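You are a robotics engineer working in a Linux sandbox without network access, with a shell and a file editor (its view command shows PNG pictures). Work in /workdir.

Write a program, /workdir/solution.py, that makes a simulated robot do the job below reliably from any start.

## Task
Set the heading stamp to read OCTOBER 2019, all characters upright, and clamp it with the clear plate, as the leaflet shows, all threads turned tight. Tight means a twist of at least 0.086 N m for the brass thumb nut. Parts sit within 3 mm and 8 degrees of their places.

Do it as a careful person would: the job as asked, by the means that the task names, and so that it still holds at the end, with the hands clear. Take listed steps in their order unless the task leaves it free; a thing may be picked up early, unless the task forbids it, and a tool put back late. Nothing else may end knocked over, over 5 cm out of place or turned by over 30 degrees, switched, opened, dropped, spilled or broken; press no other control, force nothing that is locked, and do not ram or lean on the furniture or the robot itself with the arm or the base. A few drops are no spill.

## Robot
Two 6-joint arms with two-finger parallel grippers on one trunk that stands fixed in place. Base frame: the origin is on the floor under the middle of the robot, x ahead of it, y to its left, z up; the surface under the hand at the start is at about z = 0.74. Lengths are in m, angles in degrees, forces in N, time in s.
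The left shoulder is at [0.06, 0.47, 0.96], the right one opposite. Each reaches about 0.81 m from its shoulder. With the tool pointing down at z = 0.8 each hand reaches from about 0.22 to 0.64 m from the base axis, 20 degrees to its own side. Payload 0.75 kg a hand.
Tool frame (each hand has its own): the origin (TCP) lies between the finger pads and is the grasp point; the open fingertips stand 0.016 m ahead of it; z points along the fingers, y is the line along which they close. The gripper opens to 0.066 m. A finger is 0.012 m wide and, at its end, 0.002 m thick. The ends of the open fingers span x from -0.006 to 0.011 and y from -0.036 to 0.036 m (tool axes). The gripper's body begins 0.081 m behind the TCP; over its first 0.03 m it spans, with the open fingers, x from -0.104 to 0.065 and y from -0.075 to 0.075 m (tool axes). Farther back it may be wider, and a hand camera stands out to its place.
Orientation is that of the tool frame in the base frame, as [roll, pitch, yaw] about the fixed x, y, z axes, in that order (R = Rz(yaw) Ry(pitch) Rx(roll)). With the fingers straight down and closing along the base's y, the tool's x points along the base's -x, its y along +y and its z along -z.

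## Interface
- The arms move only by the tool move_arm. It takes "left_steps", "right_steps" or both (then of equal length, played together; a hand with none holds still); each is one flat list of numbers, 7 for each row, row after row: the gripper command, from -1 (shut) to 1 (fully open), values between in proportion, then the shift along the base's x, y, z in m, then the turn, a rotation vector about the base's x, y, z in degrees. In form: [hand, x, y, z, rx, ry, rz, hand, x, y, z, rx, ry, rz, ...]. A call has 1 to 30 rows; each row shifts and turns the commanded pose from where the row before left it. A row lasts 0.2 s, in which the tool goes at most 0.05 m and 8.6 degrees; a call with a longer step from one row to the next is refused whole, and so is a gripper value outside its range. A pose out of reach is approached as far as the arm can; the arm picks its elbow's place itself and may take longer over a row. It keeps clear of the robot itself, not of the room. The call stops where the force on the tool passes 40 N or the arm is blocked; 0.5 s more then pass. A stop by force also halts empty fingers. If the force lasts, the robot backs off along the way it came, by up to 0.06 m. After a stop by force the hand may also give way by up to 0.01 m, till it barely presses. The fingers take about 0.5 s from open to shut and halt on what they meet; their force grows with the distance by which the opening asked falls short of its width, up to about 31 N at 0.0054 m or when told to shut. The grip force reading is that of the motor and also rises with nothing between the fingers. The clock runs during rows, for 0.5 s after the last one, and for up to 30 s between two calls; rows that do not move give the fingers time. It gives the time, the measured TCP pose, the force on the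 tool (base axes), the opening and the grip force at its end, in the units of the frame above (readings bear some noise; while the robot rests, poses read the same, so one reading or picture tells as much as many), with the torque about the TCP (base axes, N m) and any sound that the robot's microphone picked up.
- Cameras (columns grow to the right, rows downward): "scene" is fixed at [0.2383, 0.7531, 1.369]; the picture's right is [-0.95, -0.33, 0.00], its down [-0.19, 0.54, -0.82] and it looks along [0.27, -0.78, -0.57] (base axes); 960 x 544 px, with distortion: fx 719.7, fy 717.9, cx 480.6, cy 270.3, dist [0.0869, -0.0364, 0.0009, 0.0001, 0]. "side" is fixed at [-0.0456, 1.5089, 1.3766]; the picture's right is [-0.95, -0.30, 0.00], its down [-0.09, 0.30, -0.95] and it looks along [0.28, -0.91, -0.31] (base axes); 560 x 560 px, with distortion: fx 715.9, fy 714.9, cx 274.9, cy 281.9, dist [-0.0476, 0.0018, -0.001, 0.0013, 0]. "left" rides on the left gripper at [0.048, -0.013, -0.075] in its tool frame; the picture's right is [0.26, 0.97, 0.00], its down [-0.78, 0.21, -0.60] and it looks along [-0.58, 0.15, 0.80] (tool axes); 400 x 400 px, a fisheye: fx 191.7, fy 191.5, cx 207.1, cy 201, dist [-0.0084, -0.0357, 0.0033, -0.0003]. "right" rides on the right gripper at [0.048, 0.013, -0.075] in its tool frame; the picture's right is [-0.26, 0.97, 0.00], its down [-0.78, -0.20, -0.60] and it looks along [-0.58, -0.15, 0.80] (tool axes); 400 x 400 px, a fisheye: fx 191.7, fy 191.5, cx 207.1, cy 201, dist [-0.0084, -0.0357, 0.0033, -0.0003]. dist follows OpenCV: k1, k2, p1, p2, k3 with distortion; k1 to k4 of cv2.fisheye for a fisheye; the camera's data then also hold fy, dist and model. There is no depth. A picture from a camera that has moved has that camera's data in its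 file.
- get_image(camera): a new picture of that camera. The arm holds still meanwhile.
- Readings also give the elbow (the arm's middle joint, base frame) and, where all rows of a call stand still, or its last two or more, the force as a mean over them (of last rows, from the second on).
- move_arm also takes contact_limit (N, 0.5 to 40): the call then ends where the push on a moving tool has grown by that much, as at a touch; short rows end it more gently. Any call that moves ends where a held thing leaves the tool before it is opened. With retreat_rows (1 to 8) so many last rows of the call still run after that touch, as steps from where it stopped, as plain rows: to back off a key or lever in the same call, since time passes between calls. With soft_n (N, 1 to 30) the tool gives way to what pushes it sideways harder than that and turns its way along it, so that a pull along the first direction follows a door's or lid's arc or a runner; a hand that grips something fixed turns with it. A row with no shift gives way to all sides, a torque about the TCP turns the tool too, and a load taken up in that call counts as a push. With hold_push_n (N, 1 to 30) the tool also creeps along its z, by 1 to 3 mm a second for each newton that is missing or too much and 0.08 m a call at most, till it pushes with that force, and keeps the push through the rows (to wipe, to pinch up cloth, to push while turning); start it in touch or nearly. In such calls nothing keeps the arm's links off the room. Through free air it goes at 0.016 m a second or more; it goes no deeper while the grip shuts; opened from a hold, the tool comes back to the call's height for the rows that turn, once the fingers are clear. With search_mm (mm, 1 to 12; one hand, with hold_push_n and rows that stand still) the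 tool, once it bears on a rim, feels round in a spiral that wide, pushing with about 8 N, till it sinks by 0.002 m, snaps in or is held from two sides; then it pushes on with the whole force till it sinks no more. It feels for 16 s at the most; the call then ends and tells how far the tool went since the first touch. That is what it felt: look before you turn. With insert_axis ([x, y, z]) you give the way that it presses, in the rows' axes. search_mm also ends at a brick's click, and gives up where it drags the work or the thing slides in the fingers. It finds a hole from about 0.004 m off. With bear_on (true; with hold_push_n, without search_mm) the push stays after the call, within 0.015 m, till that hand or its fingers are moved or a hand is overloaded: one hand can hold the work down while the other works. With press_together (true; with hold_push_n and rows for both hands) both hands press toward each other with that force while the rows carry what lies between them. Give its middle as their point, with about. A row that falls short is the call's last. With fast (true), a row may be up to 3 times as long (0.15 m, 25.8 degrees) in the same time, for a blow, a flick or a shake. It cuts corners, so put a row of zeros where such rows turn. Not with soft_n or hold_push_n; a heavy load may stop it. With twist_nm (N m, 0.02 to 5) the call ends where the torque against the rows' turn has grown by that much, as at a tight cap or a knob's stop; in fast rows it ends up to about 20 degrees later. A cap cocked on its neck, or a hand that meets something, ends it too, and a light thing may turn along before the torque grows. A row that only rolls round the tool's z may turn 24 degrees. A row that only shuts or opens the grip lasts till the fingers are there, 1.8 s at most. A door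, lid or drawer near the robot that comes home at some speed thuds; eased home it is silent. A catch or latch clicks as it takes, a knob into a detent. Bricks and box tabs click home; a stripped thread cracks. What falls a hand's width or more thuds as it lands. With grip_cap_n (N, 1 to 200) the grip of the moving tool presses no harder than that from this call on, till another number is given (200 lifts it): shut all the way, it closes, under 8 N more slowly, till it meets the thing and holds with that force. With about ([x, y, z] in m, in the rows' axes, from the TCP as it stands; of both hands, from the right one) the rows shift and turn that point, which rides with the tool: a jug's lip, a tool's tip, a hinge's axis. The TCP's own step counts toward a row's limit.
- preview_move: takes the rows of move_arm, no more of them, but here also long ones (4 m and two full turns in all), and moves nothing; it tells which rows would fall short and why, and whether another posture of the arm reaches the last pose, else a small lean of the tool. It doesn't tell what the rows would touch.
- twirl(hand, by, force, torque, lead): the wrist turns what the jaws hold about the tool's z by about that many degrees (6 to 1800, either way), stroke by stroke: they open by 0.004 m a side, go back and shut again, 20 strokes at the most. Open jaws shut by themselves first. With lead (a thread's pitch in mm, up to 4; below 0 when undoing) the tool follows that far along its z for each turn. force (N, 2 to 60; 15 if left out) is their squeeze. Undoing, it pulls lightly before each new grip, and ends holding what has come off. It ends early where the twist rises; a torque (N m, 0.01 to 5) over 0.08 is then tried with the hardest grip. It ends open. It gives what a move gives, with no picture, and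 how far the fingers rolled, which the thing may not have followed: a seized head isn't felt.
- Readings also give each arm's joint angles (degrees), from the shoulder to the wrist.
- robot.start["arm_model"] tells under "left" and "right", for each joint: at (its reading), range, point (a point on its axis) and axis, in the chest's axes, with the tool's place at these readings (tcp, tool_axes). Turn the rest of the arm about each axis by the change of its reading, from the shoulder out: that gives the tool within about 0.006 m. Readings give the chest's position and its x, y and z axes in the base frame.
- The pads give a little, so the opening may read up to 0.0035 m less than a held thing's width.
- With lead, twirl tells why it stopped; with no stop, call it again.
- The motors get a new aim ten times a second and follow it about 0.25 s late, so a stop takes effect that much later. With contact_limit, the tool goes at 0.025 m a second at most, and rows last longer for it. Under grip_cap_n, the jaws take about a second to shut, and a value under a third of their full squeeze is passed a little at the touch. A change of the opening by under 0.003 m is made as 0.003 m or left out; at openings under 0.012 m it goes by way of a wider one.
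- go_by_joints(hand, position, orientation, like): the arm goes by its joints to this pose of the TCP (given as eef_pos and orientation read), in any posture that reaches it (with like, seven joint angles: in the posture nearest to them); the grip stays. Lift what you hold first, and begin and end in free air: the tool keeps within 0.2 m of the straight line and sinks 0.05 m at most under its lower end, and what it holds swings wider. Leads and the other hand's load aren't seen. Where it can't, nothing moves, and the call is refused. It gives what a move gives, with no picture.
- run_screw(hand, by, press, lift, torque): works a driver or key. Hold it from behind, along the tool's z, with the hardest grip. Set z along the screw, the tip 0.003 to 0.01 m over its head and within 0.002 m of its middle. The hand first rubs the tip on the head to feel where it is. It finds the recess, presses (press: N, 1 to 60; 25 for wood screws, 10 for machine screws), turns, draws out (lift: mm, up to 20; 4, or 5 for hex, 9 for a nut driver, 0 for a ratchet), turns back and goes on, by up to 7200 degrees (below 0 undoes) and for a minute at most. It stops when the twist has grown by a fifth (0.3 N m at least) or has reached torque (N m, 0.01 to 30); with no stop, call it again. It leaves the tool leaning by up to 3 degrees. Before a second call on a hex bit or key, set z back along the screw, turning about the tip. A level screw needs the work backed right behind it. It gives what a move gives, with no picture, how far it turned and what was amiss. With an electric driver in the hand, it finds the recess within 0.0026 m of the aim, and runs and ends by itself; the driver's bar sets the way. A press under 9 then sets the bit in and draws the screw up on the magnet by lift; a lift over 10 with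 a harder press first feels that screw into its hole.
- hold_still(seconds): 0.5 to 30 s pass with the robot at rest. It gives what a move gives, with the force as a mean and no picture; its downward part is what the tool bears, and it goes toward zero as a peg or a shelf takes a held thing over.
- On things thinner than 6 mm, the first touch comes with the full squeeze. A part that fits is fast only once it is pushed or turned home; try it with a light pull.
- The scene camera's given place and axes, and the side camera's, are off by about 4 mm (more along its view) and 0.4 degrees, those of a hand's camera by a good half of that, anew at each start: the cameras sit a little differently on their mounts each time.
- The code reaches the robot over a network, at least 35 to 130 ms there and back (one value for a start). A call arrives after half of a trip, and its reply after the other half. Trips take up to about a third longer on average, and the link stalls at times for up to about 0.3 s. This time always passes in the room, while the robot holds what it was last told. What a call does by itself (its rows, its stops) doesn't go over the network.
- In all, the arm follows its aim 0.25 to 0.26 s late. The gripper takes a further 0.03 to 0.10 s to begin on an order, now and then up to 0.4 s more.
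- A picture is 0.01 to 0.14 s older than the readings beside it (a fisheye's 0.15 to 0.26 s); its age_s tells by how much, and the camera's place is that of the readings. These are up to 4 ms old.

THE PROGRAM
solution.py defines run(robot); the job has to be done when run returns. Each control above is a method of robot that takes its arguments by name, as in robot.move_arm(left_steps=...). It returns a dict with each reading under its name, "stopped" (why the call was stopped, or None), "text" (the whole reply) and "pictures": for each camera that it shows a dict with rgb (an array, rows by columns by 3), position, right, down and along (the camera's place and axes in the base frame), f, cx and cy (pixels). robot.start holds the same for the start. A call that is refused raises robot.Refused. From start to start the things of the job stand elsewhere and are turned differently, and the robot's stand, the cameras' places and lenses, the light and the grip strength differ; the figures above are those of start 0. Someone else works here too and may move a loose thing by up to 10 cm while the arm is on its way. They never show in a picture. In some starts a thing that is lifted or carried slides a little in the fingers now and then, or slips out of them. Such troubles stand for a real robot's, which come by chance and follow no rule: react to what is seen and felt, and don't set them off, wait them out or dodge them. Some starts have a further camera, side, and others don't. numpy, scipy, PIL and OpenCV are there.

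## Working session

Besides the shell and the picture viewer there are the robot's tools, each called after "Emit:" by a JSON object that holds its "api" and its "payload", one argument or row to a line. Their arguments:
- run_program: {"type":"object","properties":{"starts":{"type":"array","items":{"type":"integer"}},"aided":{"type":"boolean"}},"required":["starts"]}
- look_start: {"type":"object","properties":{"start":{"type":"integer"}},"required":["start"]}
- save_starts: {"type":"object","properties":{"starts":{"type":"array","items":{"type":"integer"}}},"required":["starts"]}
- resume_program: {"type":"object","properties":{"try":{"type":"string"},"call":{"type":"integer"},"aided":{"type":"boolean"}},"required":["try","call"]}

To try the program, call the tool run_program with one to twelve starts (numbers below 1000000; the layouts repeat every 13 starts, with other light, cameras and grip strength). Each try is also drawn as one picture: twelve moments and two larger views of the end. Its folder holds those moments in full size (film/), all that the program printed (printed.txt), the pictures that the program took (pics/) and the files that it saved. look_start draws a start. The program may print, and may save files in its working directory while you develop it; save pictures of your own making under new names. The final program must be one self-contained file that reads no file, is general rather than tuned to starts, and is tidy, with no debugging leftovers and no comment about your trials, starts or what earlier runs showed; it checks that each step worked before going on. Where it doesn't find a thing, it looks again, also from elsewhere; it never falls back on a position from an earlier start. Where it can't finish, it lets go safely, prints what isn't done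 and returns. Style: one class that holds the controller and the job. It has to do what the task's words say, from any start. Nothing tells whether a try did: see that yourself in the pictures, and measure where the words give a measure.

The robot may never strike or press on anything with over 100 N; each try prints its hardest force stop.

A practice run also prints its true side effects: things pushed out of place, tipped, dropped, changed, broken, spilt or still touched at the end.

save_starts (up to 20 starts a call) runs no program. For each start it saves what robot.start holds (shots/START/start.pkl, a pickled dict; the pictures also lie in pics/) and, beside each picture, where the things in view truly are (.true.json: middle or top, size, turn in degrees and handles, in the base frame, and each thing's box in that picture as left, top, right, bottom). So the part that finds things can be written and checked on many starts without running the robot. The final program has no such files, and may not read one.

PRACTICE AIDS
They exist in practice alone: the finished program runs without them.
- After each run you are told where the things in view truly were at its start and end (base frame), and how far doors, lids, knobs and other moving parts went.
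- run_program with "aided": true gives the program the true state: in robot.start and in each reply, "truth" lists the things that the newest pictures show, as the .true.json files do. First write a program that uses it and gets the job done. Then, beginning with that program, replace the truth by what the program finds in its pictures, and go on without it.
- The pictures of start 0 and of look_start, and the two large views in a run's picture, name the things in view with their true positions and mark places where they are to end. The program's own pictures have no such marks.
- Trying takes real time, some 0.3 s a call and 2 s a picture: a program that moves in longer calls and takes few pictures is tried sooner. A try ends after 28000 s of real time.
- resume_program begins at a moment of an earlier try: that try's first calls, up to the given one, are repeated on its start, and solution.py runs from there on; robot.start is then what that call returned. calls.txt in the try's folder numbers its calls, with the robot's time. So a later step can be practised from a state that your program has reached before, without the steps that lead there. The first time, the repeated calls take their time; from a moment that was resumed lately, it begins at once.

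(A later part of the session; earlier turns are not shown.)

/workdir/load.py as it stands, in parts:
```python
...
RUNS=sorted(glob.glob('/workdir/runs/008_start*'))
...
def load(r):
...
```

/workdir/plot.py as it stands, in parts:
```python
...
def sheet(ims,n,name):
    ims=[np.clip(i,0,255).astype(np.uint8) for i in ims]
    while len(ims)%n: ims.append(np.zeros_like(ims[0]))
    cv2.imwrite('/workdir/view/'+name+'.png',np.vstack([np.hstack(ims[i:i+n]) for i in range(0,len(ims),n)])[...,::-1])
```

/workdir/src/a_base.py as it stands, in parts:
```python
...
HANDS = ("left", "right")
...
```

```bash
cd /workdir; cat src/b_sight.py; cat src/m_motion.py; cat src/dev_collect.py
```

```text
# ---------------------------------------------------------------- colours

def flat_grid(half_x, half_y, step):
    """Points of a plane, laid out as a picture with x to the right and y up."""
    xs, ys = (np.arange(-round(half / step), round(half / step) + 1) * step for half in (half_x, half_y))
    x, y = np.meshgrid(xs, -ys)
    return np.stack([x, y, 0 * x], -1)


def tints(rgb):
    """Redness and blueness against green, which light and shade leave much alone."""
    logs = np.log(np.maximum(rgb, 0) + 6)
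    return np.stack([logs[..., 0] - logs[..., 1], logs[..., 2] - logs[..., 1]], -1)


def is_teal(rgb):
    return (rgb[..., 1] - rgb[..., 0]) / (rgb[..., 1] + rgb[..., 0] + 12) > 0.08


def blur(image, sigma):
    return cv2.GaussianBlur(np.asarray(image, np.float32), (0, 0), sigma)


def peaks(score, least, apart):
    """Rows and columns of local maxima, the best first."""
    top = (score == ndimage.maximum_filter(score, apart)) & (score > least)
    return sorted(zip(*np.nonzero(top)), key=lambda cell: -score[cell])


# ---------------------------------------------------------------- labels

def oval(x, y, wide, high, start=0, end=360):
    return [(x + wide * np.cos(a), y + high * np.sin(a)) for a in deg(np.linspace(start, end, 17))]


GLYPHS = {  # middle lines of the strokes, in mm
    "O": [oval(0, 0.3, 3.4, 4)],
    "C": [oval(0.2, 0.3, 3.1, 4, 35, 325)],
    "T": [[(-2.9, 4.2), (2.9, 4.2)], [(0, 4.2), (0, -3.5)]],
    "B": [oval(0.4, 2.4, 1.9, 1.8, 90, -90) + [(-2.4, 0.5)],
          oval(0.6, -1.6, 2.1, 2, 90, -90) + [(-2.4, -3.5), (-2.4, 4.2), (0.5, 4.2)]],
    "E": [[(2.5, 4.2), (-2.2, 4.2), (-2.2, -3.6), (2.5, -3.6)], [(-2.2, 0.4), (2.1, 0.4)]],
    "R": [[(-2.4, -3.4), (-2.4, 4.2)] + oval(0.4, 2.1, 2.2, 2.1, 90, -90) + [(-2.4, 0)], [(0.8, 0), (2.4, -3.4)]],
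    "N": [[(-2.6, -3.4), (-2.2, 4.3), (2.3, -3.7), (2.7, 4)]],
    "V": [[(-2.8, 4.1), (0, -4), (2.8, 4.1)]],
    "M": [[(-2.8, -3.4), (-2.4, 4.4), (0, -3.2), (2.4, 4.4), (2.8, -3.4)]],
    "2": [oval(0, 2.3, 2, 1.9, 165, -35) + [(-2, -2.9), (-2.2, -3.6), (2, -3.7)]],
    "0": [oval(0, 0.3, 1.9, 4)],
    "1": [[(-1, 3.3), (0.2, 4.2), (0.2, -3.7)], [(-1.2, -3.6), (1.4, -3.6)]],
    "9": [oval(0, 2, 2.1, 2.3), oval(0, 0.4, 2.2, 4, 30, -135), [(-3.3, -6.1), (3.3, -6.1)]],
    "8": [oval(0, 2.4, 2, 1.9), oval(0, -1.6, 2.2, 2.1)],
    "3": [oval(-0.1, 2.5, 2, 1.9, 160, -100), oval(-0.1, -1.5, 2.2, 2.1, 100, -160)],
}
LABEL_GRID = flat_grid(0.009, 0.009, 0.0005)
LABEL_RIM = np.abs(LABEL_GRID).max(-1)


@functools.lru_cache(None)
def label_picture(glyph, softness):
    """Paper and ink of a label on LABEL_GRID, blurred by so many tenths of a mm."""
    fine = flat_grid(0.012, 0.012, 0.0001)
    ink = np.zeros(fine.shape[:2], np.uint8)
    strokes = [np.int32(np.array(stroke) * [80, -80] + 960) for stroke in GLYPHS[glyph]]
    cv2.polylines(ink, strokes, False, 1, 15, shift=3)
    paper = np.abs(fine).max(-1) < 0.00745
    return tuple(blur(layer, softness)[30:211:5, 30:211:5] for layer in (paper, ink))


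def likeness(a, b):
    return float(unit(a - a.mean()) @ unit(b - b.mean()))


def softness_at(view, point):
    return int(np.clip(0.9e4 * norm(point) / view.focal[0], 4, 16))


def fit_label(view, glyph, label):
    """Refines a label's pose in the camera's axes; a change of size counts as one of distance."""
    paper, ink = label_picture(glyph, softness_at(view, label[:3, 3]))
    basis = np.stack([np.ones(paper.size), paper.ravel(), ink.ravel()], 1)
    inner, label = LABEL_RIM.ravel() < 0.0066, label.copy()
    x, y = LABEL_GRID[..., 0].ravel(), LABEL_GRID[..., 1].ravel()
    for _ in range(8):
        rgb = sample(view.rgb, project(view, apply(label, LABEL_GRID)), cv2.INTER_CUBIC).reshape(-1, 3)
        seen = np.where(inner, 1.0, 0.6)
        gains = np.linalg.lstsq(basis * seen[:, None], rgb[:, 2] * seen, rcond=None)[0]
        model = basis @ gains
        down, right = (slope.ravel() / 0.0005 for slope in np.gradient(model.reshape(paper.shape)))
        slopes = np.stack([right, -down, -down * x - right * y, right * x - down * y], 1)
        step = np.linalg.lstsq(np.c_[slopes, basis] * seen[:, None], (model - rgb[:, 2]) * seen, rcond=None)[0]
        step = np.clip(step[:4], -np.array([0.001, 0.001, 0.1, 0.05]), [0.001, 0.001, 0.1, 0.05])
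        label = label @ pose([step[0], step[1], 0], about(2, step[2]))
        label[:3, 3] /= 1 + step[3]
        if norm(step[:2]) < 2e-5 and norm(step[2:]) < 0.003:
            break
    blank = (ink.ravel() < 0.1) & inner
    return SimpleNamespace(
        glyph=glyph, pose=label, tint=tints(np.median(rgb[blank], 0)),
        score=likeness(rgb[inner].sum(1), -ink.ravel()[inner]), whole=likeness(rgb[:, 2], model))


def read_label(view, guess, glyphs=tuple(GLYPHS)):
    """Readings of the label near a pose in the camera's axes, the likeliest first."""
    softness = softness_at(view, guess[:3, 3])
    paper, ink = label_picture("O", softness)
    plain = paper - blur(ink, 5)
    grid, found = flat_grid(0.014, 0.014, 0.0005), []
    for angle in deg(np.arange(0, 90, 7.5)):
        turned = guess @ pose([0, 0, 0], about(2, angle))
        blue = sample(view.rgb, project(view, apply(turned, grid)))[..., 2]
        _, best, _, (column, row) = cv2.minMaxLoc(cv2.matchTemplate(blue, plain, cv2.TM_CCOEFF_NORMED))
        found.append((best, turned @ pose(grid[row + 18, column + 18])))
    square = max(found, key=lambda item: item[0])[1]
    grid, found = flat_grid(0.008, 0.008, 0.0005), []
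    for quarter in range(4):
        turned = square @ pose([0, 0, 0], about(2, quarter * np.pi / 2))
        grey = -sample(view.rgb, project(view, apply(turned, grid))).sum(-1)
        for glyph in glyphs:
            match = cv2.matchTemplate(grey, label_picture(glyph, softness)[1][6:-6, 6:-6], cv2.TM_CCOEFF_NORMED)
            _, best, _, (column, row) = cv2.minMaxLoc(match)
            found.append((best, glyph, turned @ pose(grid[row + 12, column + 12])))
    found.sort(key=lambda item: -item[0])
    readings = [fit_label(view, glyph, start) for best, glyph, start in found[:5] if best > max(0.5, found[0][0] - 0.2)]
    return sorted(readings, key=lambda reading: -reading.score)


# ---------------------------------------------------------------- outlines

def rectangle(x, y, half_x, half_y, z, margin, step=0.003):
    """Points along the sides of a rectangle, each with its outward direction."""
    marks = []
    for axis, (along, across) in enumerate(((half_x, half_y), (half_y, half_x))):
        for t, side in itertools.product(np.linspace(margin - along, along - margin, int(2 * along / step)), (-1, 1)):
            point, out = np.roll([t, side * across], axis), np.roll([0, side], axis)
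            marks.append([x + point[0], y + point[1], z, *out, 0, -out[1], out[0], 0])
    return np.array(marks, float)


def find_edges(view, place, marks, reach, strength):
    """Looks across each mark (point, outward, along) for the edge that strength(inside, outside) rates best."""
    points = apply(place, marks[:, :3])
    at = project(view, points)
    out, along = (project(view, points + 1e-4 * marks[:, k:k + 3] @ place[:3, :3].T) - at for k in (3, 6))
    along = unit(along)
    across = along[:, ::-1] * [1, -1]
    across *= np.where((across * out).sum(1) < 0, -1, 1)[:, None]
    offsets = np.arange(-reach - 2, reach + 2.01, 0.25)
    line = at[:, None] + across[:, None] * offsets[:, None]
    profile = sum(sample(view.rgb, line + k * along[:, None], cv2.INTER_CUBIC) for k in (-1, 0, 1)) / 3
    rating = strength(profile[:, 2:-14], profile[:, 14:-2], profile[:, 10:-6] - profile[:, 6:-10])
    rows, best = np.arange(len(at)), np.clip(rating.argmax(1), 1, rating.shape[1] - 2)
    before, top, after = (rating[rows, best + k] for k in (-1, 0, 1))
    good = (top >= np.maximum(before, after)) & (np.minimum(before, after) > 0) & (top > 1)
    good &= sample(view.clear, line[:, ::8], cv2.INTER_NEAREST).all(1)
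    offset = offsets[best + 8] + np.clip(0.125 * (before - after) / (before - 2 * top + after - 1e-6), -0.2, 0.2)
    return at + across * offset[:, None], across, good


def fit_outline(view, place, marks_of, strength, spread, reaches=(4, 2.5, 1.5)):
    """Refines a thing's pose in the camera's axes on its edges.

    spread tells how far each of its three shifts and three turns may be off at first.
    """
    six, spread = np.zeros(6), np.asarray(spread, float)
    for reach in reaches:
        marks = marks_of(place @ nudge(six))
        edges, across, good = find_edges(view, place @ nudge(six), marks, reach, strength)

        def misses(change):
            return ((project(view, apply(place @ nudge(change), marks[:, :3])) - edges) * across).sum(1)

        for scale in (reach / 2, reach / 4, reach / 5, reach / 5):
            miss = misses(six)
            slopes = np.stack([(misses(six + 1e-5 * axis) - miss) / 1e-5 for axis in np.eye(6)], 1)
            weights = good / (1 + (miss / scale) ** 2)
            firmness = slopes.T @ (slopes * weights[:, None]) + np.diag(spread ** -2)
            six = six - np.linalg.solve(firmness, slopes.T @ (weights * miss) + six / spread ** 2)
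    hits = good & (np.abs(misses(six)) < 0.7)
    shown = sample(view.clear, edges, cv2.INTER_NEAREST) > 0
    return SimpleNamespace(pose=place @ nudge(six), hits=int(hits.sum()), score=hits.sum() / (shown.sum() + 3),
                           firmness=firmness, points=marks[hits, :3], edges=edges[hits], across=across[hits])


FRAME_HEIGHT, PITCH, ROW = 0.016, 0.0205, 0.018
POCKETS = [((k - 3) * PITCH, ROW) for k in range(7)] + [((k - 1.5) * PITCH, -ROW) for k in range(4)]
FRAME_RIM = rectangle(0, 0, 0.098, 0.0329, FRAME_HEIGHT, 0.009, 0.004)
MOUTHS = [rectangle(x, y, 0.009, 0.009, FRAME_HEIGHT, 0.003, 0.004) * [1, 1, 1, -1, -1, 1, 1, 1, 1] for x, y in POCKETS]


def teal_edge(inside, outside, change):
    return norm(change) / 8 * is_teal(inside) * ((change[..., 1] < 0) | (change[..., 0] > change[..., 1] + 5))


def fit_frame(view, place, filled=(), spread=(0.01, 0.01, 0.01, 0.05, 0.05, 0.1), reaches=(4, 2.5, 1.5)):
    marks = np.vstack([FRAME_RIM] + [mouth for k, mouth in enumerate(MOUTHS) if k not in filled])
    return fit_outline(view, place, lambda _: marks, teal_edge, spread, reaches)


def finger_marks():
    """The outlines of the open fingers' ends as the hand camera sees them, in the tool's axes."""
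    marks = []
    for side in (-1, 1):
        front, back = (np.array([TIP_X + x, side * FULL_OPENING / 2, TIP_Z]) for x in (0.0051, -0.0051))
        for start, along, out, steps in (
                (front, (0.21, 0.41 * side, -1), (1, side / 2, 0), np.arange(3, 35, 2)),
                (back, (-0.33, 0.08 * side, -1), (0, -side, 0), np.arange(4, 45, 3)),
                (front, (-1, 0, 0), (0, -side, 1), np.arange(2, 9))):
            marks += [np.r_[start + np.array(along) * step / 1000, out, along] for step in steps]
    return np.array(marks)


def dark_edge(inside, outside, change):
    return change.sum(-1) / 30 * (inside.max(-1) < 0.7 * outside.max(-1))


def hide(view, corners, margin=2):
    """Marks what a convex body, given by corners in the camera's axes, covers of the view."""
    shares = np.linspace(0, 1, 7)[:, None, None, None]
    points = corners[:, None] * shares + corners[None] * (1 - shares)
    hull = np.int32(np.round(cv2.convexHull(np.float32(project(view, points.reshape(-1, 3))))))
    cv2.fillConvexPoly(view.clear, hull, 0)
    cv2.polylines(view.clear, [hull], True, 0, 2 * margin - 1)


def hide_hand(view, mount, width):
    """Marks the fingers, the gripper's body and the fisheye's dark corners."""
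    rows, columns = np.indices(view.clear.shape)
    view.clear &= np.hypot(columns - view.centre[0], rows - view.centre[1]) < 1.0 * view.focal[0] + 5
    view.clear &= rows < view.centre[1] + 0.7 * view.focal[1]
    for side in (-1, 1):
        corners = np.array([[0.0094, 0, 0.016], [-0.001, 0, 0.016], [0.019, 0.018, -0.028], [-0.025, 0.004, -0.055],
                            [0.02, 0.04, -0.05], [-0.03, 0.04, -0.06]]) * [1, side, 1] + [0, side * width / 2, 0]
        hide(view, apply(inverse(mount), corners))

class StampSetter:
    """Drives the two arms and does the job."""

    def __init__(self, robot):
        self.robot = robot
        start = robot.start
        self.arms = {}
        for hand in HANDS:
            shoulder = np.array(start["arm_model"][hand]["point"][1]) + np.round(start["chest position"], 3)
            self.arms[hand] = SimpleNamespace(
                name=hand, shoulder=shoulder, lead=np.zeros(6), offsets=np.zeros(6),
                opening=FULL_OPENING)
        self.take_readings(start)

    # ------------------------------------------------------------ moving

    def take_readings(self, reply):
        for hand, arm in self.arms.items():
            axes = Rotation.from_euler("xyz", reply[hand + "_orientation"], degrees=True).as_matrix()
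            arm.read = pose(reply[hand + "_eef_pos"], axes)
            arm.q = backward(arm.shoulder, arm.read)[0]
            arm.width = reply[hand + "_gripper_width"]
        return reply

    def tool(self, arm):
        """The best estimate of where the tool truly is."""
        return forward(arm.shoulder, arm.q + arm.offsets)

    def joints_for(self, arm, tool):
        return backward(arm.shoulder, tool)[0] - arm.offsets

    def reaches(self, arm, tool):
        q, distance = backward(arm.shoulder, tool)
        return distance < WRIST_REACH and np.all(q > JOINT_LOW) and np.all(q < JOINT_HIGH)

    def follow(self, arm, path, stride=0.045, rest=0, touching=False, **options):
        """Runs through joint readings; each joint is aimed ahead by what its friction swallows."""
        aim, anchor, lead = arm.q + arm.lead, arm.q.copy(), arm.lead.copy()
        run = np.zeros(6)
        grip = float(np.clip(2 * arm.opening / FULL_OPENING - 1, -1, 1))
        rows = []
        for q in path:
            step = q - anchor
            moves, sign = np.abs(step) > deg(0.07), np.sign(step)
            lead = np.where(moves, sign * np.clip(sign * lead, SLIDING_LEAD, STICKING_LEAD), lead)
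            run = np.where(moves, np.where(run * step > 0, run, 0) + step, run)
            anchor = np.where(moves, q, anchor)
            before, after = forward(arm.shoulder, aim), forward(arm.shoulder, q + lead)
            shift, turn = after[:3, 3] - before[:3, 3], spin_of(after[:3, :3] @ before[:3, :3].T)
            count = int(max(norm(shift) / stride, norm(turn) / deg(8.4))) + 1
            rows += [[grip, *(shift / count), *np.degrees(turn / count)]] * count
            aim = q + lead
        rows += [[grip] + [0.0] * 6] * rest
        for first in range(0, len(rows), 30):
            steps = [float(value) for row in rows[first:first + 30] for value in row]
            reply = self.take_readings(self.robot.move_arm(**{arm.name + "_steps": steps}, **options))
            if reply["stopped"]:
                arm.lead = np.zeros(6)
                return False
        arm.lead = aim - arm.q
        if not touching:
            arm.lead = np.where(np.abs(run) > deg(2.5), np.sign(run) * SLIDING_LEAD,
                                np.clip(arm.lead, -STICKING_LEAD, STICKING_LEAD))
        return True

    def line(self, arm, q_from, goal, stride=0.04):
        """Joint readings along a straight line; the wrist turns the way its joints allow."""
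        q_to = self.joints_for(arm, goal)
        start = forward(arm.shoulder, q_from + arm.offsets)
        turn = max(np.abs(q_to - q_from)[3:].max(), norm(spin_of(goal[:3, :3] @ start[:3, :3].T)))
        count = int(max(norm(goal[:3, 3] - start[:3, 3]) / stride, turn / deg(7.5))) + 1
        path = []
        for share in np.arange(1, count + 1) / count:
            q = q_from + share * (q_to - q_from)
            tool = forward(arm.shoulder, q + arm.offsets)
            tool[:3, 3] = start[:3, 3] + share * (goal[:3, 3] - start[:3, 3])
            straight, distance = backward(arm.shoulder, tool)
            usable = distance < WRIST_REACH + 0.003 and abs(straight[5] - q[5]) < 1.0
            path.append(straight - arm.offsets if usable else q)
        return path

    def move(self, arm, *goals, stride=0.04, **options):
        path = [arm.q]
        for goal in goals:
            path += self.line(arm, path[-1], goal, stride)
        return self.follow(arm, path[1:], **options)

    def settle(self, arm, goal, side=0.001, height=0.002, turn=deg(1.0), tip=(0, 0, 0.016), tries=10):
        """Corrects until a point of the tool rests where the goal puts it.

        Joints break loose in jumps, so small errors are taken out by as few of them as will do.
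        """
        limits = np.array([side, side, height, turn])

        def error_at(q):
            tool = forward(arm.shoulder, q + arm.offsets)
            miss = about(2, -arm.q[0]) @ (apply(goal, tip) - apply(tool, tip))
            return np.r_[miss, spin_of(goal[:3, :3] @ tool[:3, :3].T)[2]]

        for attempt in range(tries):
            error = error_at(arm.q)
            lean = norm(np.cross(goal[:3, 2], self.tool(arm)[:3, 2]))
            if np.all(np.abs(error) < limits) and (lean < deg(1.5) or attempt > 1):
                return True
            if norm(error[:2]) > 0.005 or abs(error[2]) > 0.005 or lean > deg(1.5) and attempt < 2:
                self.move(arm, goal)
                continue
            joints = [4, 3, 1, 5]
            effect = np.array([(error - error_at(arm.q + 1e-4 * np.eye(6)[j])) / 1e-4 for j in joints]).T
            step = np.zeros(4)
            for k in (2, 0, 1, 3):
                left = error[k] - effect[k] @ step
                if abs(left) > 0.9 * limits[k]:
                    step[k] = np.clip(0.85 * left / effect[k, k], -deg(3), deg(3))
            q = arm.q.copy()
            q[joints] += step
            self.follow(arm, [q])
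        return bool(np.all(np.abs(error_at(arm.q)) < limits))

    def set_opening(self, arm, opening, **options):
        arm.opening = opening
        grip = float(np.clip(2 * opening / FULL_OPENING - 1, -1, 1))
        self.take_readings(self.robot.move_arm(**{arm.name + "_steps": [grip] + [0.0] * 6}, **options))

    def travel(self, arm, goal, level=0.84):
        """Up to a safe level, across and down."""
        here = self.tool(arm)
        if norm(goal[:2, 3] - here[:2, 3]) < 0.01 and norm(spin_of(goal[:3, :3] @ here[:3, :3].T)) < 0.1:
            return self.move(arm, goal)
        stops = [shifted(p, UP * (level - p[2, 3])) for p in (here, goal) if p[2, 3] < level - 0.004]
        return self.move(arm, *stops, goal)

    def park(self, arm):
        self.travel(arm, pose([0.33, arm.shoulder[1] * 0.95, 0.98], pointing(0)))

    def look_pose(self, arm, target, distance, heading=None):
        """A tool pose from which the hand camera sees the target clear of the fingers."""
        outward = bearing(target - arm.shoulder)
        for lean in deg(np.arange(0, 61, 4)):
            axes = pointing(outward if heading is None else heading, lean)
            tool = pose(target - axes @ [0.048 - 0.18 * distance, 0, distance - 0.075], axes)
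            if self.reaches(arm, tool):
                return tool
        return None

import pickle
def run(robot):
    s=StampSetter(robot); shots=[]; things={}; stats=[]
    def note(r):
        for t in r.get('truth',[]) if isinstance(r.get('truth'),list) else r.get('truth',{}).get('things',[]): things[(t['name'],round(t['centre'][0],2),round(t['centre'][1],2))]=t
    note(robot.start)
    def shot(cam,tag):
        r=robot.get_image(camera=cam); note(r)
        a=s.arms.get(cam)
        shots.append(dict(tag=tag,cam=cam,pic=r['pictures'][cam],read=a and a.read,q=a and a.q,width=a and a.width,lead=a and a.lead))
    for a in s.arms.values(): s.park(a)
    shot('scene','scene')
    rng=np.random.default_rng(int(robot.start['left_eef_pos'][0]*1e4))
    def go(a,T,rest=3):
        here=s.tool(a); stops=[shifted(p,UP*(.84-p[2,3])) for p in (here,T) if p[2,3]<.836]
        s.move(a,*stops,T,rest=rest)
    for a,ys in ((s.arms['left'],(.33,.18,.03)),(s.arms['right'],(-.47,-.32,-.17,-.02))):
        for k,y in enumerate(ys):
            for x in (.31,.47,.63)[::1-2*(k%2)]:
                c=np.array([x,y,TABLE+.02]); T=s.look_pose(a,c,.21)
                go(a,T); shot(a.name,'survey')
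        todo=[t for t in list(things.values()) if 'leaf' not in t['name'] and 'holder' not in t['name'] and min(s.arms.values(),key=lambda b:norm(np.array(t['centre'][:2])-b.shoulder[:2])) is a]
        while todo:
            t=min(todo,key=lambda t:norm(np.array(t['centre'])-s.tool(a)[:3,3])); todo.remove(t)
            c=np.array([*t['centre'][:2],.773])
            for rep in range(4 if 'frame' in t['name'] else 3 if 'plate' in t['name'] else 1):
                T=None
                for k in range(5):
                    if T is None or T[2,2]>-.9: T=s.look_pose(a,c,.14,bearing(c-a.shoulder)+rng.uniform(-2.2,2.2)*(k<4))
                if T is None: continue
                go(a,T); shot(a.name,t['name'])
                if rep==0:
                    mode=rng.integers(4); qg=s.joints_for(a,T)
                    d=deg([[1,3,-2,2,-2,2],[.6,2,-1.5,1.2,-1.5,1.2],[1,3,-2,2,-2,2],[0,2,-1.5,0,-1.5,0]][mode]); E=[]
                    for k in range(5):
                        s.follow(a,[qg-d*f for f in ((1,1,.4,0),(1,1,.4,0),(1,1,.6,.3,.1,0),(1,1,.4,0))[mode]],rest=1)
                        if mode!=3: a.lead=np.sign(d)*SLIDING_LEAD
                        E.append((a.q-qg,about(2,-qg[0])@(s.tool(a)[:3,3]-T[:3,3])))
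                    stats.append((mode,qg,backward(a.shoulder,T)[1],E))
        s.park(a)
    pickle.dump(stats,open('stats.pkl','wb'))
    pickle.dump((shots,list(things.values()),{h:a.shoulder for h,a in s.arms.items()}),open('log.pkl','wb'))
```

```bash
cd /workdir; cat load.py plot.py; cat ba5.py; ls runs; ls runs/008_start26; ls shots/0
```

```text
import pickle,glob,sys,numpy as np
for f in sorted(glob.glob('/workdir/src/[a-l]_*.py')): exec(compile(open(f).read(),f,'exec'))
RUNS=sorted(glob.glob('/workdir/runs/008_start*'))
NAME=dict(zip('o c t b e r n v m two zero one nine eight three'.split(),'OCTBERNVM201983'))
def load(r):
    shots,things,sh=pickle.load(open(r+'/log.pkl','rb'))
    for s in shots: s['view']=make_view(s['pic'])
    for h in HANDS:
        S=[s for s in shots if s['cam']==h]; v=make_view(S[0]['pic']); v.rgb=np.percentile([s['view'].rgb for s in S[:8]],70,axis=0).astype(np.float32)
        m=inverse(fit_outline(v,inverse(inverse(S[0]['read'])@v.pose),lambda _:finger_marks(),dark_edge,[.004]*3+[.004]*3,(9,5,3,2)).pose)
        hide_hand(v,m,.066)
        for s in S: s['mount']=m; s['view'].clear=v.clear.copy()
    return shots,things,sh
import numpy as np,cv2
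def panel(series,title='',size=(420,300),xl=None,yl=None):
    W,H=size; im=np.full((H,W,3),255,np.uint8)
    X=np.concatenate([np.asarray(s[0],float) for s in series]);Y=np.concatenate([np.asarray(s[1],float) for s in series])
    xl=xl or (np.percentile(X,.2),np.percentile(X,99.8)); yl=yl or (np.percentile(Y,.2),np.percentile(Y,99.8))
    f=lambda x,y:(int(40+(x-xl[0])/(xl[1]-xl[0]+1e-12)*(W-50)),int(H-20-(y-yl[0])/(yl[1]-yl[0]+1e-12)*(H-40)))
    for k in range(5):
        x=xl[0]+(xl[1]-xl[0])*k/4;y=yl[0]+(yl[1]-yl[0])*k/4
        cv2.line(im,f(x,yl[0]),f(x,yl[1]),(225,)*3);cv2.line(im,f(xl[0],y),f(xl[1],y),(225,)*3)
        cv2.putText(im,'%.3g'%x,(f(x,0)[0]-14,H-5),0,.35,(0,0,0));cv2.putText(im,'%.3g'%y,(1,f(0,y)[1]+3),0,.35,(0,0,0))
    cols=[(220,0,0),(0,0,230),(0,150,0),(200,120,0),(150,0,150),(0,150,150),(90,90,90),(0,0,0)]
    for i,s in enumerate(series):
        p=[f(np.clip(x,-1e3,1e3),np.clip(y,-1e3,1e3)) for x,y in zip(s[0],s[1])]
        for q in p: cv2.circle(im,q,1,cols[i%8],-1)
        if len(s)>2: cv2.polylines(im,[np.array(p)],False,cols[i%8])
    cv2.putText(im,title,(45,13),0,.45,(0,0,0)); return im
def sheet(ims,n,name):
    ims=[np.clip(i,0,255).astype(np.uint8) for i in ims]
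    while len(ims)%n: ims.append(np.zeros_like(ims[0]))
    cv2.imwrite('/workdir/view/'+name+'.png',np.vstack([np.hstack(ims[i:i+n]) for i in range(0,len(ims),n)])[...,::-1])
from ba2 import *
mean=np.zeros(36);mean[6]=-.0006; cams={}
for d in D:
    F=d.F; 
    if len(d.L)>25: d.F=[]
    p,a,b=fit(d,sg(mt=.4,mr=.25,bt=6,br=.3),mean)
    for i,s in d.shots.items(): cams[d.r,i]=(camera(d,s,p),len(d.L))
    d.F=F
    if len(d.L)>25:
      for i,W,f in F:
        E=inverse(W)@cams[d.r,i][0]@f.pose; print(d.r[-2:],d.h[0],i,round(f.score,2),f.hits,(inverse(f.pose)[:3,3]*1e3).round(0),E[:3,3]*1e3,np.degrees(spin_of(E[:3,:3])))
pickle.dump(cams,open('cams.pkl','wb'))
002_start0
003_start0
004_start0
005_start0
006_start1
006_start4
007_start13
007_start15
007_start16
007_start18
007_start19
007_start20
007_start21
007_start22
007_start23
007_start24
007_start25
008_start26
008_start27
008_start30
008_start31
008_start32
008_start34
008_start38
calls.txt
film
film.png
log.pkl
pics
printed.txt
solution.py
stats.pkl
pics
start.pkl
```

```bash
cd /workdir; ls shots/0/pics; cat shots/0/pics/000_scene.true.json | head -c 3000; echo; cat > /tmp/t.py <<'E'
from load import *
import json
for k in range(13):
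    t=json.load(open(f'shots/{k}/pics/000_scene.true.json'))
    t=t['things'] if isinstance(t,dict) else t
    print(k,' | '.join('%s %.2f %.2f %d'%(x['name'][:14],x['centre'][0],x['centre'][1],x.get('turn',x.get('turn_deg',0)) or 0) for x in t if 'peg' not in x['name']))
E
PYTHONPATH=. python3 /tmp/t.py
```

```text
000_left.json
000_left.png
000_left.true.json
000_right.json
000_right.png
000_right.true.json
000_scene.json
000_scene.png
000_scene.true.json
000_side.json
000_side.png
000_side.true.json
{"time_s": 0.0, "things": [{"name": "stamp frame", "centre": [0.324, -0.175, 0.765], "size": [0.196, 0.066, 0.05], "yaw": -116.0, "tilt": 0, "foot_top_z": [0.74, 0.79], "box": [573, 214, 685, 298]}, {"name": "letter o peg", "centre": [0.549, 0.023, 0.756], "size": [0.016, 0.016, 0.033], "yaw": -18.0, "tilt": 0, "foot_top_z": [0.74, 0.773], "box": [436, 288, 453, 315]}, {"name": "letter c peg", "centre": [0.443, 0.036, 0.756], "size": [0.016, 0.016, 0.033], "yaw": 69.0, "tilt": 0, "foot_top_z": [0.74, 0.773], "box": [506, 309, 523, 336]}, {"name": "letter t peg", "centre": [0.538, 0.298, 0.756], "size": [0.016, 0.016, 0.033], "yaw": -125.0, "tilt": 0, "foot_top_z": [0.74, 0.773], "box": [350, 434, 373, 468]}, {"name": "letter o peg", "centre": [0.417, 0.164, 0.756], "size": [0.016, 0.016, 0.033], "yaw": -120.0, "tilt": 0, "foot_top_z": [0.74, 0.773], "box": [496, 376, 514, 407]}, {"name": "letter b peg", "centre": [0.38, 0.113, 0.756], "size": [0.016, 0.016, 0.033], "yaw": -128.0, "tilt": 0, "foot_top_z": [0.74, 0.773], "box": [537, 355, 555, 385]}, {"name": "letter e peg", "centre": [0.665, 0.231, 0.756], "size": [0.016, 0.016, 0.033], "yaw": 143.0, "tilt": 0, "foot_top_z": [0.74, 0.773], "box": [280, 368, 302, 399]}, {"name": "letter r peg", "centre": [0.681, 0.324, 0.756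], "size": [0.016, 0.016, 0.033], "yaw": -52.0, "tilt": 0, "foot_top_z": [0.74, 0.773], "box": [222, 421, 244, 453]}, {"name": "figure two peg", "centre": [0.519, -0.029, 0.756], "size": [0.016, 0.016, 0.033], "yaw": -91.0, "tilt": 0, "foot_top_z": [0.74, 0.773], "box": [470, 272, 485, 297]}, {"name": "figure zero peg", "centre": [0.453, -0.058, 0.756], "size": [0.016, 0.016, 0.033], "yaw": 158.0, "tilt": 0, "foot_top_z": [0.74, 0.773], "box": [520, 269, 535, 294]}, {"name": "figure one peg", "centre": [0.372, -0.342, 0.756], "size": [0.016, 0.016, 0.033], "yaw": 42.0, "tilt": 0, "foot_top_z": [0.74, 0.773], "box": [612, 187, 626, 209]}, {"name": "figure nine peg", "centre": [0.61, -0.235, 0.756], "size": [0.016, 0.016, 0.033], "yaw": 119.0, "tilt": 0, "foot_top_z": [0.74, 0.773], "box": [461, 196, 472, 217]}, {"name": "clear clamp plate", "centre": [0.607, -0.063, 0.753], "size": [0.19, 0.056, 0.026], "yaw": 92.0, "tilt": 0, "foot_top_z": [0.74, 0.766], "box": [389, 233, 466, 310]}, {"name": "brass thumb nut", "centre": [0.5, -0.173, 0.747], "size": [0.019, 0.018, 0.014], "yaw": -3.0, "tilt": 0, "foot_top_z": [0.74, 0.754], "box": [513, 234, 525, 248]}, {"name": "brass thumb nut", "centre": [0.691, -0.216, 0.747], "size": [0.019, 0.018, 0.014], "yaw": 139.0, "tilt": 0, "foot_top_z": [0.74, 0.754], "box": [412, 203, 424, 215]}, {"name": "letter m peg", "centre": [0.528, 0.103, 0.764], "size": [0.016, 0.016, 0.033], "yaw": -90.0, "tilt": 0, "foot_top_z": [0.748, 0.781], "box": [428, 321, 445, 346]}]}Traceback (most recent call last):
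  File "/tmp/t.py", line 1, in <module>
    from load import *
  File "/workdir/load.py", line 2, in <module>
    for f in sorted(glob.glob('/workdir/src/[a-l]_*.py')): exec(compile(open(f).read(),f,'exec'))
                                                           ~~~~^^^^^^^^^^^^^^^^^^^^^^^^^^^^^^^^^^
  File "/workdir/src/a_base.py", line 6, in <module>
    import cv2
ModuleNotFoundError: No module named 'cv2'
```

View /workdir/start0/pics/000_scene.png

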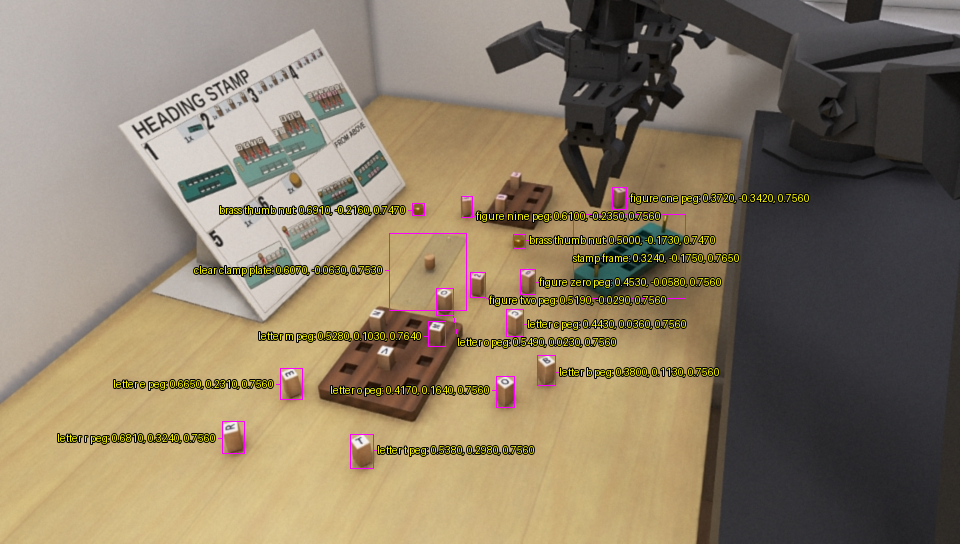

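```bash
cd /workdir; echo $PYTHONPATH; cat > t.py <<'E'
from load import *
import json
for r in sorted(glob.glob('runs/00[678]_*')):
    shots,things,sh=pickle.load(open(r+'/log.pkl','rb'))[:3]
    k=int(r.split('start')[1])
    print(k,k%13,' | '.join('%s %.2f %.2f %d'%(x['name'][:12],x['centre'][0],x['centre'][1],x.get('yaw',0)) for x in things if 'peg' not in x['name']))
E
python3 t.py; cat > t.py <<'E'
from load import *
from plot import sheet
import json
ims=[]
for r in RUNS:
    shots,things,sh=load(r)
    for h in HANDS:
        S=[s for s in shots if s['cam']==h]
        print(r[-2:],h,[int(np.median(s['view'].rgb[50:200,100:300])) for s in S][:24])
for k in range(13):
    d=pickle.load(open(f'shots/{k}/start.pkl','rb'))
    print(k,{c:int(np.median(p['rgb'][50:200,100:300])) for c,p in d['pictures'].items()})
E
python3 t.py; ls runs/008_start27/pics | head; ls runs/008_start27/film
```

```text
1 1 stamp frame 0.52 -0.14 6 | clear clamp  0.31 0.11 97 | brass thumb  0.54 -0.27 -47 | brass thumb  0.56 -0.45 -44 | stamp leafle 0.80 -0.07 -86
4 4 stamp frame 0.41 -0.11 51 | clear clamp  0.62 -0.15 -95 | brass thumb  0.54 -0.20 32 | brass thumb  0.34 -0.28 -73 | stamp leafle 0.80 -0.13 -91
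13 0 stamp frame 0.32 -0.17 -116 | clear clamp  0.61 -0.06 92 | brass thumb  0.50 -0.17 -3 | brass thumb  0.69 -0.22 139
15 2 stamp frame 0.48 -0.02 -90 | clear clamp  0.61 -0.05 -69 | brass thumb  0.36 -0.27 -121 | brass thumb  0.56 -0.18 94 | stamp leafle 0.80 -0.02 -93
16 3 stamp frame 0.37 -0.10 172 | clear clamp  0.58 -0.02 75 | brass thumb  0.59 -0.18 21 | brass thumb  0.68 -0.33 14 | stamp leafle 0.77 -0.02 -89
18 5 stamp frame 0.48 -0.12 -90 | clear clamp  0.36 -0.13 -71 | brass thumb  0.55 -0.15 150 | brass thumb  0.62 -0.31 146 | stamp leafle 0.80 -0.22 -92 | stamp leafle 0.83 -0.23 -89
19 6 stamp frame 0.42 -0.08 -17 | clear clamp  0.57 -0.05 -95 | brass thumb  0.48 -0.42 20 | brass thumb  0.29 -0.38 125 | stamp leafle 0.79 -0.15 -82 | stamp leafle 0.82 -0.13 -80
20 7 stamp frame 0.51 -0.11 -92 | clear clamp  0.59 -0.12 -90 | brass thumb  0.63 -0.30 -10 | brass thumb  0.62 -0.45 -70 | stamp leafle 0.81 -0.10 -92
21 8 stamp frame 0.43 -0.10 -8 | clear clamp  0.59 -0.15 -90 | brass thumb  0.46 -0.46 -81 | brass thumb  0.56 -0.36 171
22 9 stamp frame 0.41 -0.09 11 | clear clamp  0.57 -0.06 -86 | brass thumb  0.63 -0.08 174 | brass thumb  0.60 -0.30 -164 | stamp leafle 0.80 -0.07 -88
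23 10 stamp frame 0.49 -0.02 -88 | clear clamp  0.64 0.09 -90 | brass thumb  0.60 -0.34 -67 | brass thumb  0.42 -0.02 107 | stamp leafle 0.80 -0.05 -93
24 11 stamp frame 0.41 -0.11 -39 | clear clamp  0.65 -0.17 -91 | brass thumb  0.57 -0.11 22 | brass thumb  0.58 -0.33 31 | stamp leafle 0.81 -0.12 -92
25 12 stamp frame 0.37 -0.05 -117 | clear clamp  0.58 -0.01 -88 | brass thumb  0.56 -0.28 -110 | brass thumb  0.32 -0.27 -146
26 0 stamp frame 0.32 -0.17 -116 | clear clamp  0.61 -0.06 92 | brass thumb  0.50 -0.17 -3 | brass thumb  0.69 -0.22 139 | clear clamp  0.70 -0.05 95
27 1 stamp frame 0.52 -0.14 6 | clear clamp  0.31 0.11 97 | brass thumb  0.54 -0.27 -47 | brass thumb  0.56 -0.45 -44 | stamp leafle 0.80 -0.07 -86
30 4 stamp frame 0.41 -0.11 51 | clear clamp  0.62 -0.15 -95 | brass thumb  0.54 -0.20 32 | brass thumb  0.34 -0.28 -73 | stamp leafle 0.80 -0.13 -91
31 5 stamp frame 0.48 -0.12 -90 | clear clamp  0.36 -0.13 -71 | brass thumb  0.55 -0.15 150 | brass thumb  0.62 -0.31 146 | stamp leafle 0.80 -0.22 -92
32 6 stamp frame 0.42 -0.08 -17 | clear clamp  0.57 -0.05 -95 | brass thumb  0.48 -0.42 20 | brass thumb  0.29 -0.38 125
34 8 stamp frame 0.43 -0.10 -8 | clear clamp  0.59 -0.15 -90 | brass thumb  0.46 -0.46 -81 | brass thumb  0.56 -0.36 171
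38 12 stamp frame 0.37 -0.05 -117 | clear clamp  0.58 -0.01 -88 | brass thumb  0.56 -0.28 -110 | brass thumb  0.32 -0.27 -146
26 left [179, 161, 160, 117, 136, 171, 156, 120, 136, 105, 80, 100, 125, 121, 153, 147, 142, 150, 129]
26 right [158, 165, 172, 176, 154, 172, 164, 177, 193, 166, 200, 205, 216, 221, 200, 198, 212, 174, 150, 167, 188, 136, 188, 149]
27 left [206, 140, 111, 83, 101, 160, 129, 81, 92, 60, 53, 78, 89, 85, 199, 162, 196]
27 right [254, 255, 254, 255, 255, 254, 255, 254, 255, 255, 254, 255, 255, 254, 247, 254, 254, 237, 255, 255, 255, 255, 255, 250]
30 left [175, 152, 138, 116, 125, 158, 146, 87, 108, 79, 103, 112, 77, 86, 117, 131, 122]
30 right [137, 108, 135, 132, 117, 143, 152, 136, 153, 154, 139, 159, 122, 114, 121, 119, 129, 140, 160, 143, 158, 160, 141, 119]
31 left [167, 154, 167, 127, 125, 160, 136, 104, 147, 105, 90, 94, 122, 159, 152]
31 right [145, 137, 130, 167, 121, 160, 173, 127, 160, 172, 139, 177, 151, 156, 148, 112, 133, 110, 119, 126, 145, 141, 142, 153]
32 left [178, 174, 173, 143, 115, 177, 135, 114, 145, 109, 91, 96, 116, 131, 142, 168, 123, 162, 131]
32 right [149, 153, 152, 160, 140, 169, 159, 132, 175, 163, 154, 164, 118, 133, 134, 119, 138, 131, 148, 118, 141, 146, 137, 160]
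34 left [146, 176, 154, 129, 126, 135, 104, 87, 132, 86, 81, 90, 122, 146, 127, 100, 75]
34 right [133, 131, 132, 142, 128, 148, 170, 139, 181, 185, 134, 157, 147, 129, 121, 129, 117, 153, 155, 171, 164, 209, 158, 111]
38 left [167, 142, 134, 118, 113, 130, 99, 93, 105, 108, 101, 96, 91, 71, 100, 153, 129, 120]
38 right [145, 142, 144, 147, 139, 168, 150, 124, 170, 196, 164, 156, 117, 139, 123, 128, 159, 124, 116, 131, 150, 193, 206, 195]
0 {'scene': 167, 'right': 130, 'left': 154, 'side': 153}
1 {'scene': 36, 'right': 176, 'left': 191, 'side': 150}
2 {'scene': 70, 'right': 121, 'left': 156, 'side': 157}
3 {'scene': 36, 'right': 120, 'left': 158, 'side': 137}
4 {'scene': 27, 'right': 137, 'left': 137, 'side': 123}
5 {'scene': 172, 'right': 153, 'left': 154, 'side': 151}
6 {'scene': 163, 'right': 130, 'left': 136, 'side': 175}
7 {'scene': 35, 'right': 129, 'left': 136, 'side': 137}
8 {'scene': 182, 'right': 162, 'left': 171, 'side': 159}
9 {'scene': 204, 'right': 172, 'left': 167, 'side': 166}
10 {'scene': 168, 'right': 180, 'left': 191, 'side': 168}
11 {'scene': 194, 'right': 154, 'left': 165, 'side': 153}
12 {'scene': 55, 'right': 141, 'left': 154, 'side': 152}
000_left.json
000_left.png
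000_right.json
000_right.png
000_scene.json
000_scene.png
000_side.json
000_side.png
003_scene.json
003_scene.png
00_0s.png
01_18s.png
02_44s.png
03_62s.png
04_83s.png
05_103s.png
06_128s.png
07_152s.png
08_180s.png
09_213s.png
10_265s.png
11_302s.png
```

```bash
cd /workdir; ls runs/008_start27/pics | head -30 | tr '\n' ' '; cat > t.py <<'E'
from load import *
from plot import sheet
from PIL import Image
P='runs/008_start27/pics/'
fs=sorted(glob.glob(P+'*_right.png'))[:3]+sorted(glob.glob(P+'*_left.png'))[:3]
print(fs)
sheet([np.array(Image.open(f))[...,:3] for f in fs],3,'exp27')
E
python3 t.py; cat runs/008_start27/pics/000_right.json
```

```text
000_left.json 000_left.png 000_right.json 000_right.png 000_scene.json 000_scene.png 000_side.json 000_side.png 003_scene.json 003_scene.png 005_left.json 005_left.png 007_left.json 007_left.png 010_left.json 010_left.png 012_left.json 012_left.png 014_left.json 014_left.png 017_left.json 017_left.png 019_left.json 019_left.png 021_left.json 021_left.png 024_left.json 024_left.png 026_left.json 026_left.png ['runs/008_start27/pics/000_right.png', 'runs/008_start27/pics/085_right.png', 'runs/008_start27/pics/087_right.png', 'runs/008_start27/pics/000_left.png', 'runs/008_start27/pics/005_left.png', 'runs/008_start27/pics/007_left.png']
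{"position": [0.4095, -0.3495, 1.1171], "right": [0.2556, 0.9668, -0.0061], "down": [0.7854, -0.2039, 0.5845], "along": [0.5638, -0.1542, -0.8114], "f": 191.7, "cx": 207.1, "cy": 201.0, "fy": 191.5, "dist": [-0.0084, -0.0357, 0.0033, -0.0003], "model": "fisheye", "age_s": 0.234}
```

View /workdir/view/exp27.png

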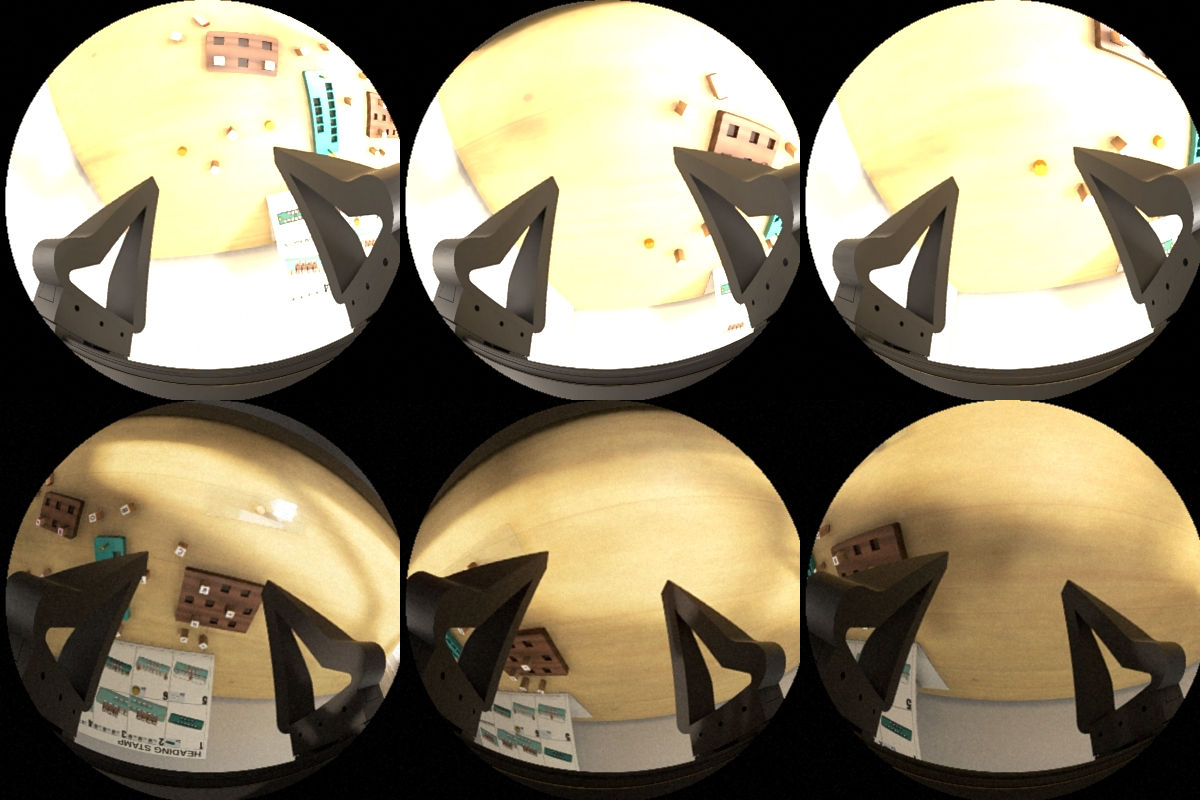

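Emit:
{"api": "save_starts", "payload": {
  "starts": [100,101,102,103,104,105,106,107,108,109,110,111,112,113,114,115,116,117,118,119]
}}

```text
shots/100: start.pkl, pics/000_scene.true.json, pics/000_right.true.json, pics/000_left.true.json, pics/000_side.true.json
shots/101: start.pkl, pics/000_scene.true.json, pics/000_right.true.json, pics/000_left.true.json, pics/000_side.true.json
shots/102: start.pkl, pics/000_scene.true.json, pics/000_right.true.json, pics/000_left.true.json, pics/000_side.true.json
shots/103: start.pkl, pics/000_scene.true.json, pics/000_right.true.json, pics/000_left.true.json, pics/000_side.true.json
shots/104: start.pkl, pics/000_scene.true.json, pics/000_right.true.json, pics/000_left.true.json, pics/000_side.true.json
shots/105: start.pkl, pics/000_scene.true.json, pics/000_right.true.json, pics/000_left.true.json, pics/000_side.true.json
shots/106: start.pkl, pics/000_scene.true.json, pics/000_right.true.json, pics/000_left.true.json, pics/000_side.true.json
shots/107: start.pkl, pics/000_scene.true.json, pics/000_right.true.json, pics/000_left.true.json, pics/000_side.true.json
shots/108: start.pkl, pics/000_scene.true.json, pics/000_right.true.json, pics/000_left.true.json, pics/000_side.true.json
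shots/109: start.pkl, pics/000_scene.true.json, pics/000_right.true.json, pics/000_left.true.json, pics/000_side.true.json
shots/110: start.pkl, pics/000_scene.true.json, pics/000_right.true.json, pics/000_left.true.json, pics/000_side.true.json
shots/111: start.pkl, pics/000_scene.true.json, pics/000_right.true.json, pics/000_left.true.json, pics/000_side.true.json
shots/112: start.pkl, pics/000_scene.true.json, pics/000_right.true.json, pics/000_left.true.json, pics/000_side.true.json
shots/113: start.pkl, pics/000_scene.true.json, pics/000_right.true.json, pics/000_left.true.json, pics/000_side.true.json
shots/114: start.pkl, pics/000_scene.true.json, pics/000_right.true.json, pics/000_left.true.json, pics/000_side.true.json
shots/115: start.pkl, pics/000_scene.true.json, pics/000_right.true.json, pics/000_left.true.json, pics/000_side.true.json
shots/116: start.pkl, pics/000_scene.true.json, pics/000_right.true.json, pics/000_left.true.json, pics/000_side.true.json
shots/117: start.pkl, pics/000_scene.true.json, pics/000_right.true.json, pics/000_left.true.json, pics/000_side.true.json
shots/118: start.pkl, pics/000_scene.true.json, pics/000_right.true.json, pics/000_left.true.json, pics/000_side.true.json
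shots/119: start.pkl, pics/000_scene.true.json, pics/000_right.true.json, pics/000_left.true.json, pics/000_side.true.json
```

Emit:
{"api": "save_starts", "payload": {
  "starts": [120,121,122,123,124,125,126,127,128,129,130,131,132,133,134,135,136,137,138,139]
}}

```text
shots/120: start.pkl, pics/000_scene.true.json, pics/000_right.true.json, pics/000_left.true.json, pics/000_side.true.json
shots/121: start.pkl, pics/000_scene.true.json, pics/000_right.true.json, pics/000_left.true.json, pics/000_side.true.json
shots/122: start.pkl, pics/000_scene.true.json, pics/000_right.true.json, pics/000_left.true.json, pics/000_side.true.json
shots/123: start.pkl, pics/000_scene.true.json, pics/000_right.true.json, pics/000_left.true.json, pics/000_side.true.json
shots/124: start.pkl, pics/000_scene.true.json, pics/000_right.true.json, pics/000_left.true.json, pics/000_side.true.json
shots/125: start.pkl, pics/000_scene.true.json, pics/000_right.true.json, pics/000_left.true.json, pics/000_side.true.json
shots/126: start.pkl, pics/000_scene.true.json, pics/000_right.true.json, pics/000_left.true.json, pics/000_side.true.json
shots/127: start.pkl, pics/000_scene.true.json, pics/000_right.true.json, pics/000_left.true.json, pics/000_side.true.json
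shots/128: start.pkl, pics/000_scene.true.json, pics/000_right.true.json, pics/000_left.true.json, pics/000_side.true.json
shots/129: start.pkl, pics/000_scene.true.json, pics/000_right.true.json, pics/000_left.true.json, pics/000_side.true.json
shots/130: start.pkl, pics/000_scene.true.json, pics/000_right.true.json, pics/000_left.true.json, pics/000_side.true.json
shots/131: start.pkl, pics/000_scene.true.json, pics/000_right.true.json, pics/000_left.true.json, pics/000_side.true.json
shots/132: start.pkl, pics/000_scene.true.json, pics/000_right.true.json, pics/000_left.true.json, pics/000_side.true.json
shots/133: start.pkl, pics/000_scene.true.json, pics/000_right.true.json, pics/000_left.true.json, pics/000_side.true.json
shots/134: start.pkl, pics/000_scene.true.json, pics/000_right.true.json, pics/000_left.true.json, pics/000_side.true.json
shots/135: start.pkl, pics/000_scene.true.json, pics/000_right.true.json, pics/000_left.true.json, pics/000_side.true.json
shots/136: start.pkl, pics/000_scene.true.json, pics/000_right.true.json, pics/000_left.true.json, pics/000_side.true.json
shots/137: start.pkl, pics/000_scene.true.json, pics/000_right.true.json, pics/000_left.true.json, pics/000_side.true.json
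shots/138: start.pkl, pics/000_scene.true.json, pics/000_right.true.json, pics/000_left.true.json, pics/000_side.true.json
shots/139: start.pkl, pics/000_scene.true.json, pics/000_right.true.json, pics/000_left.true.json, pics/000_side.true.json
```

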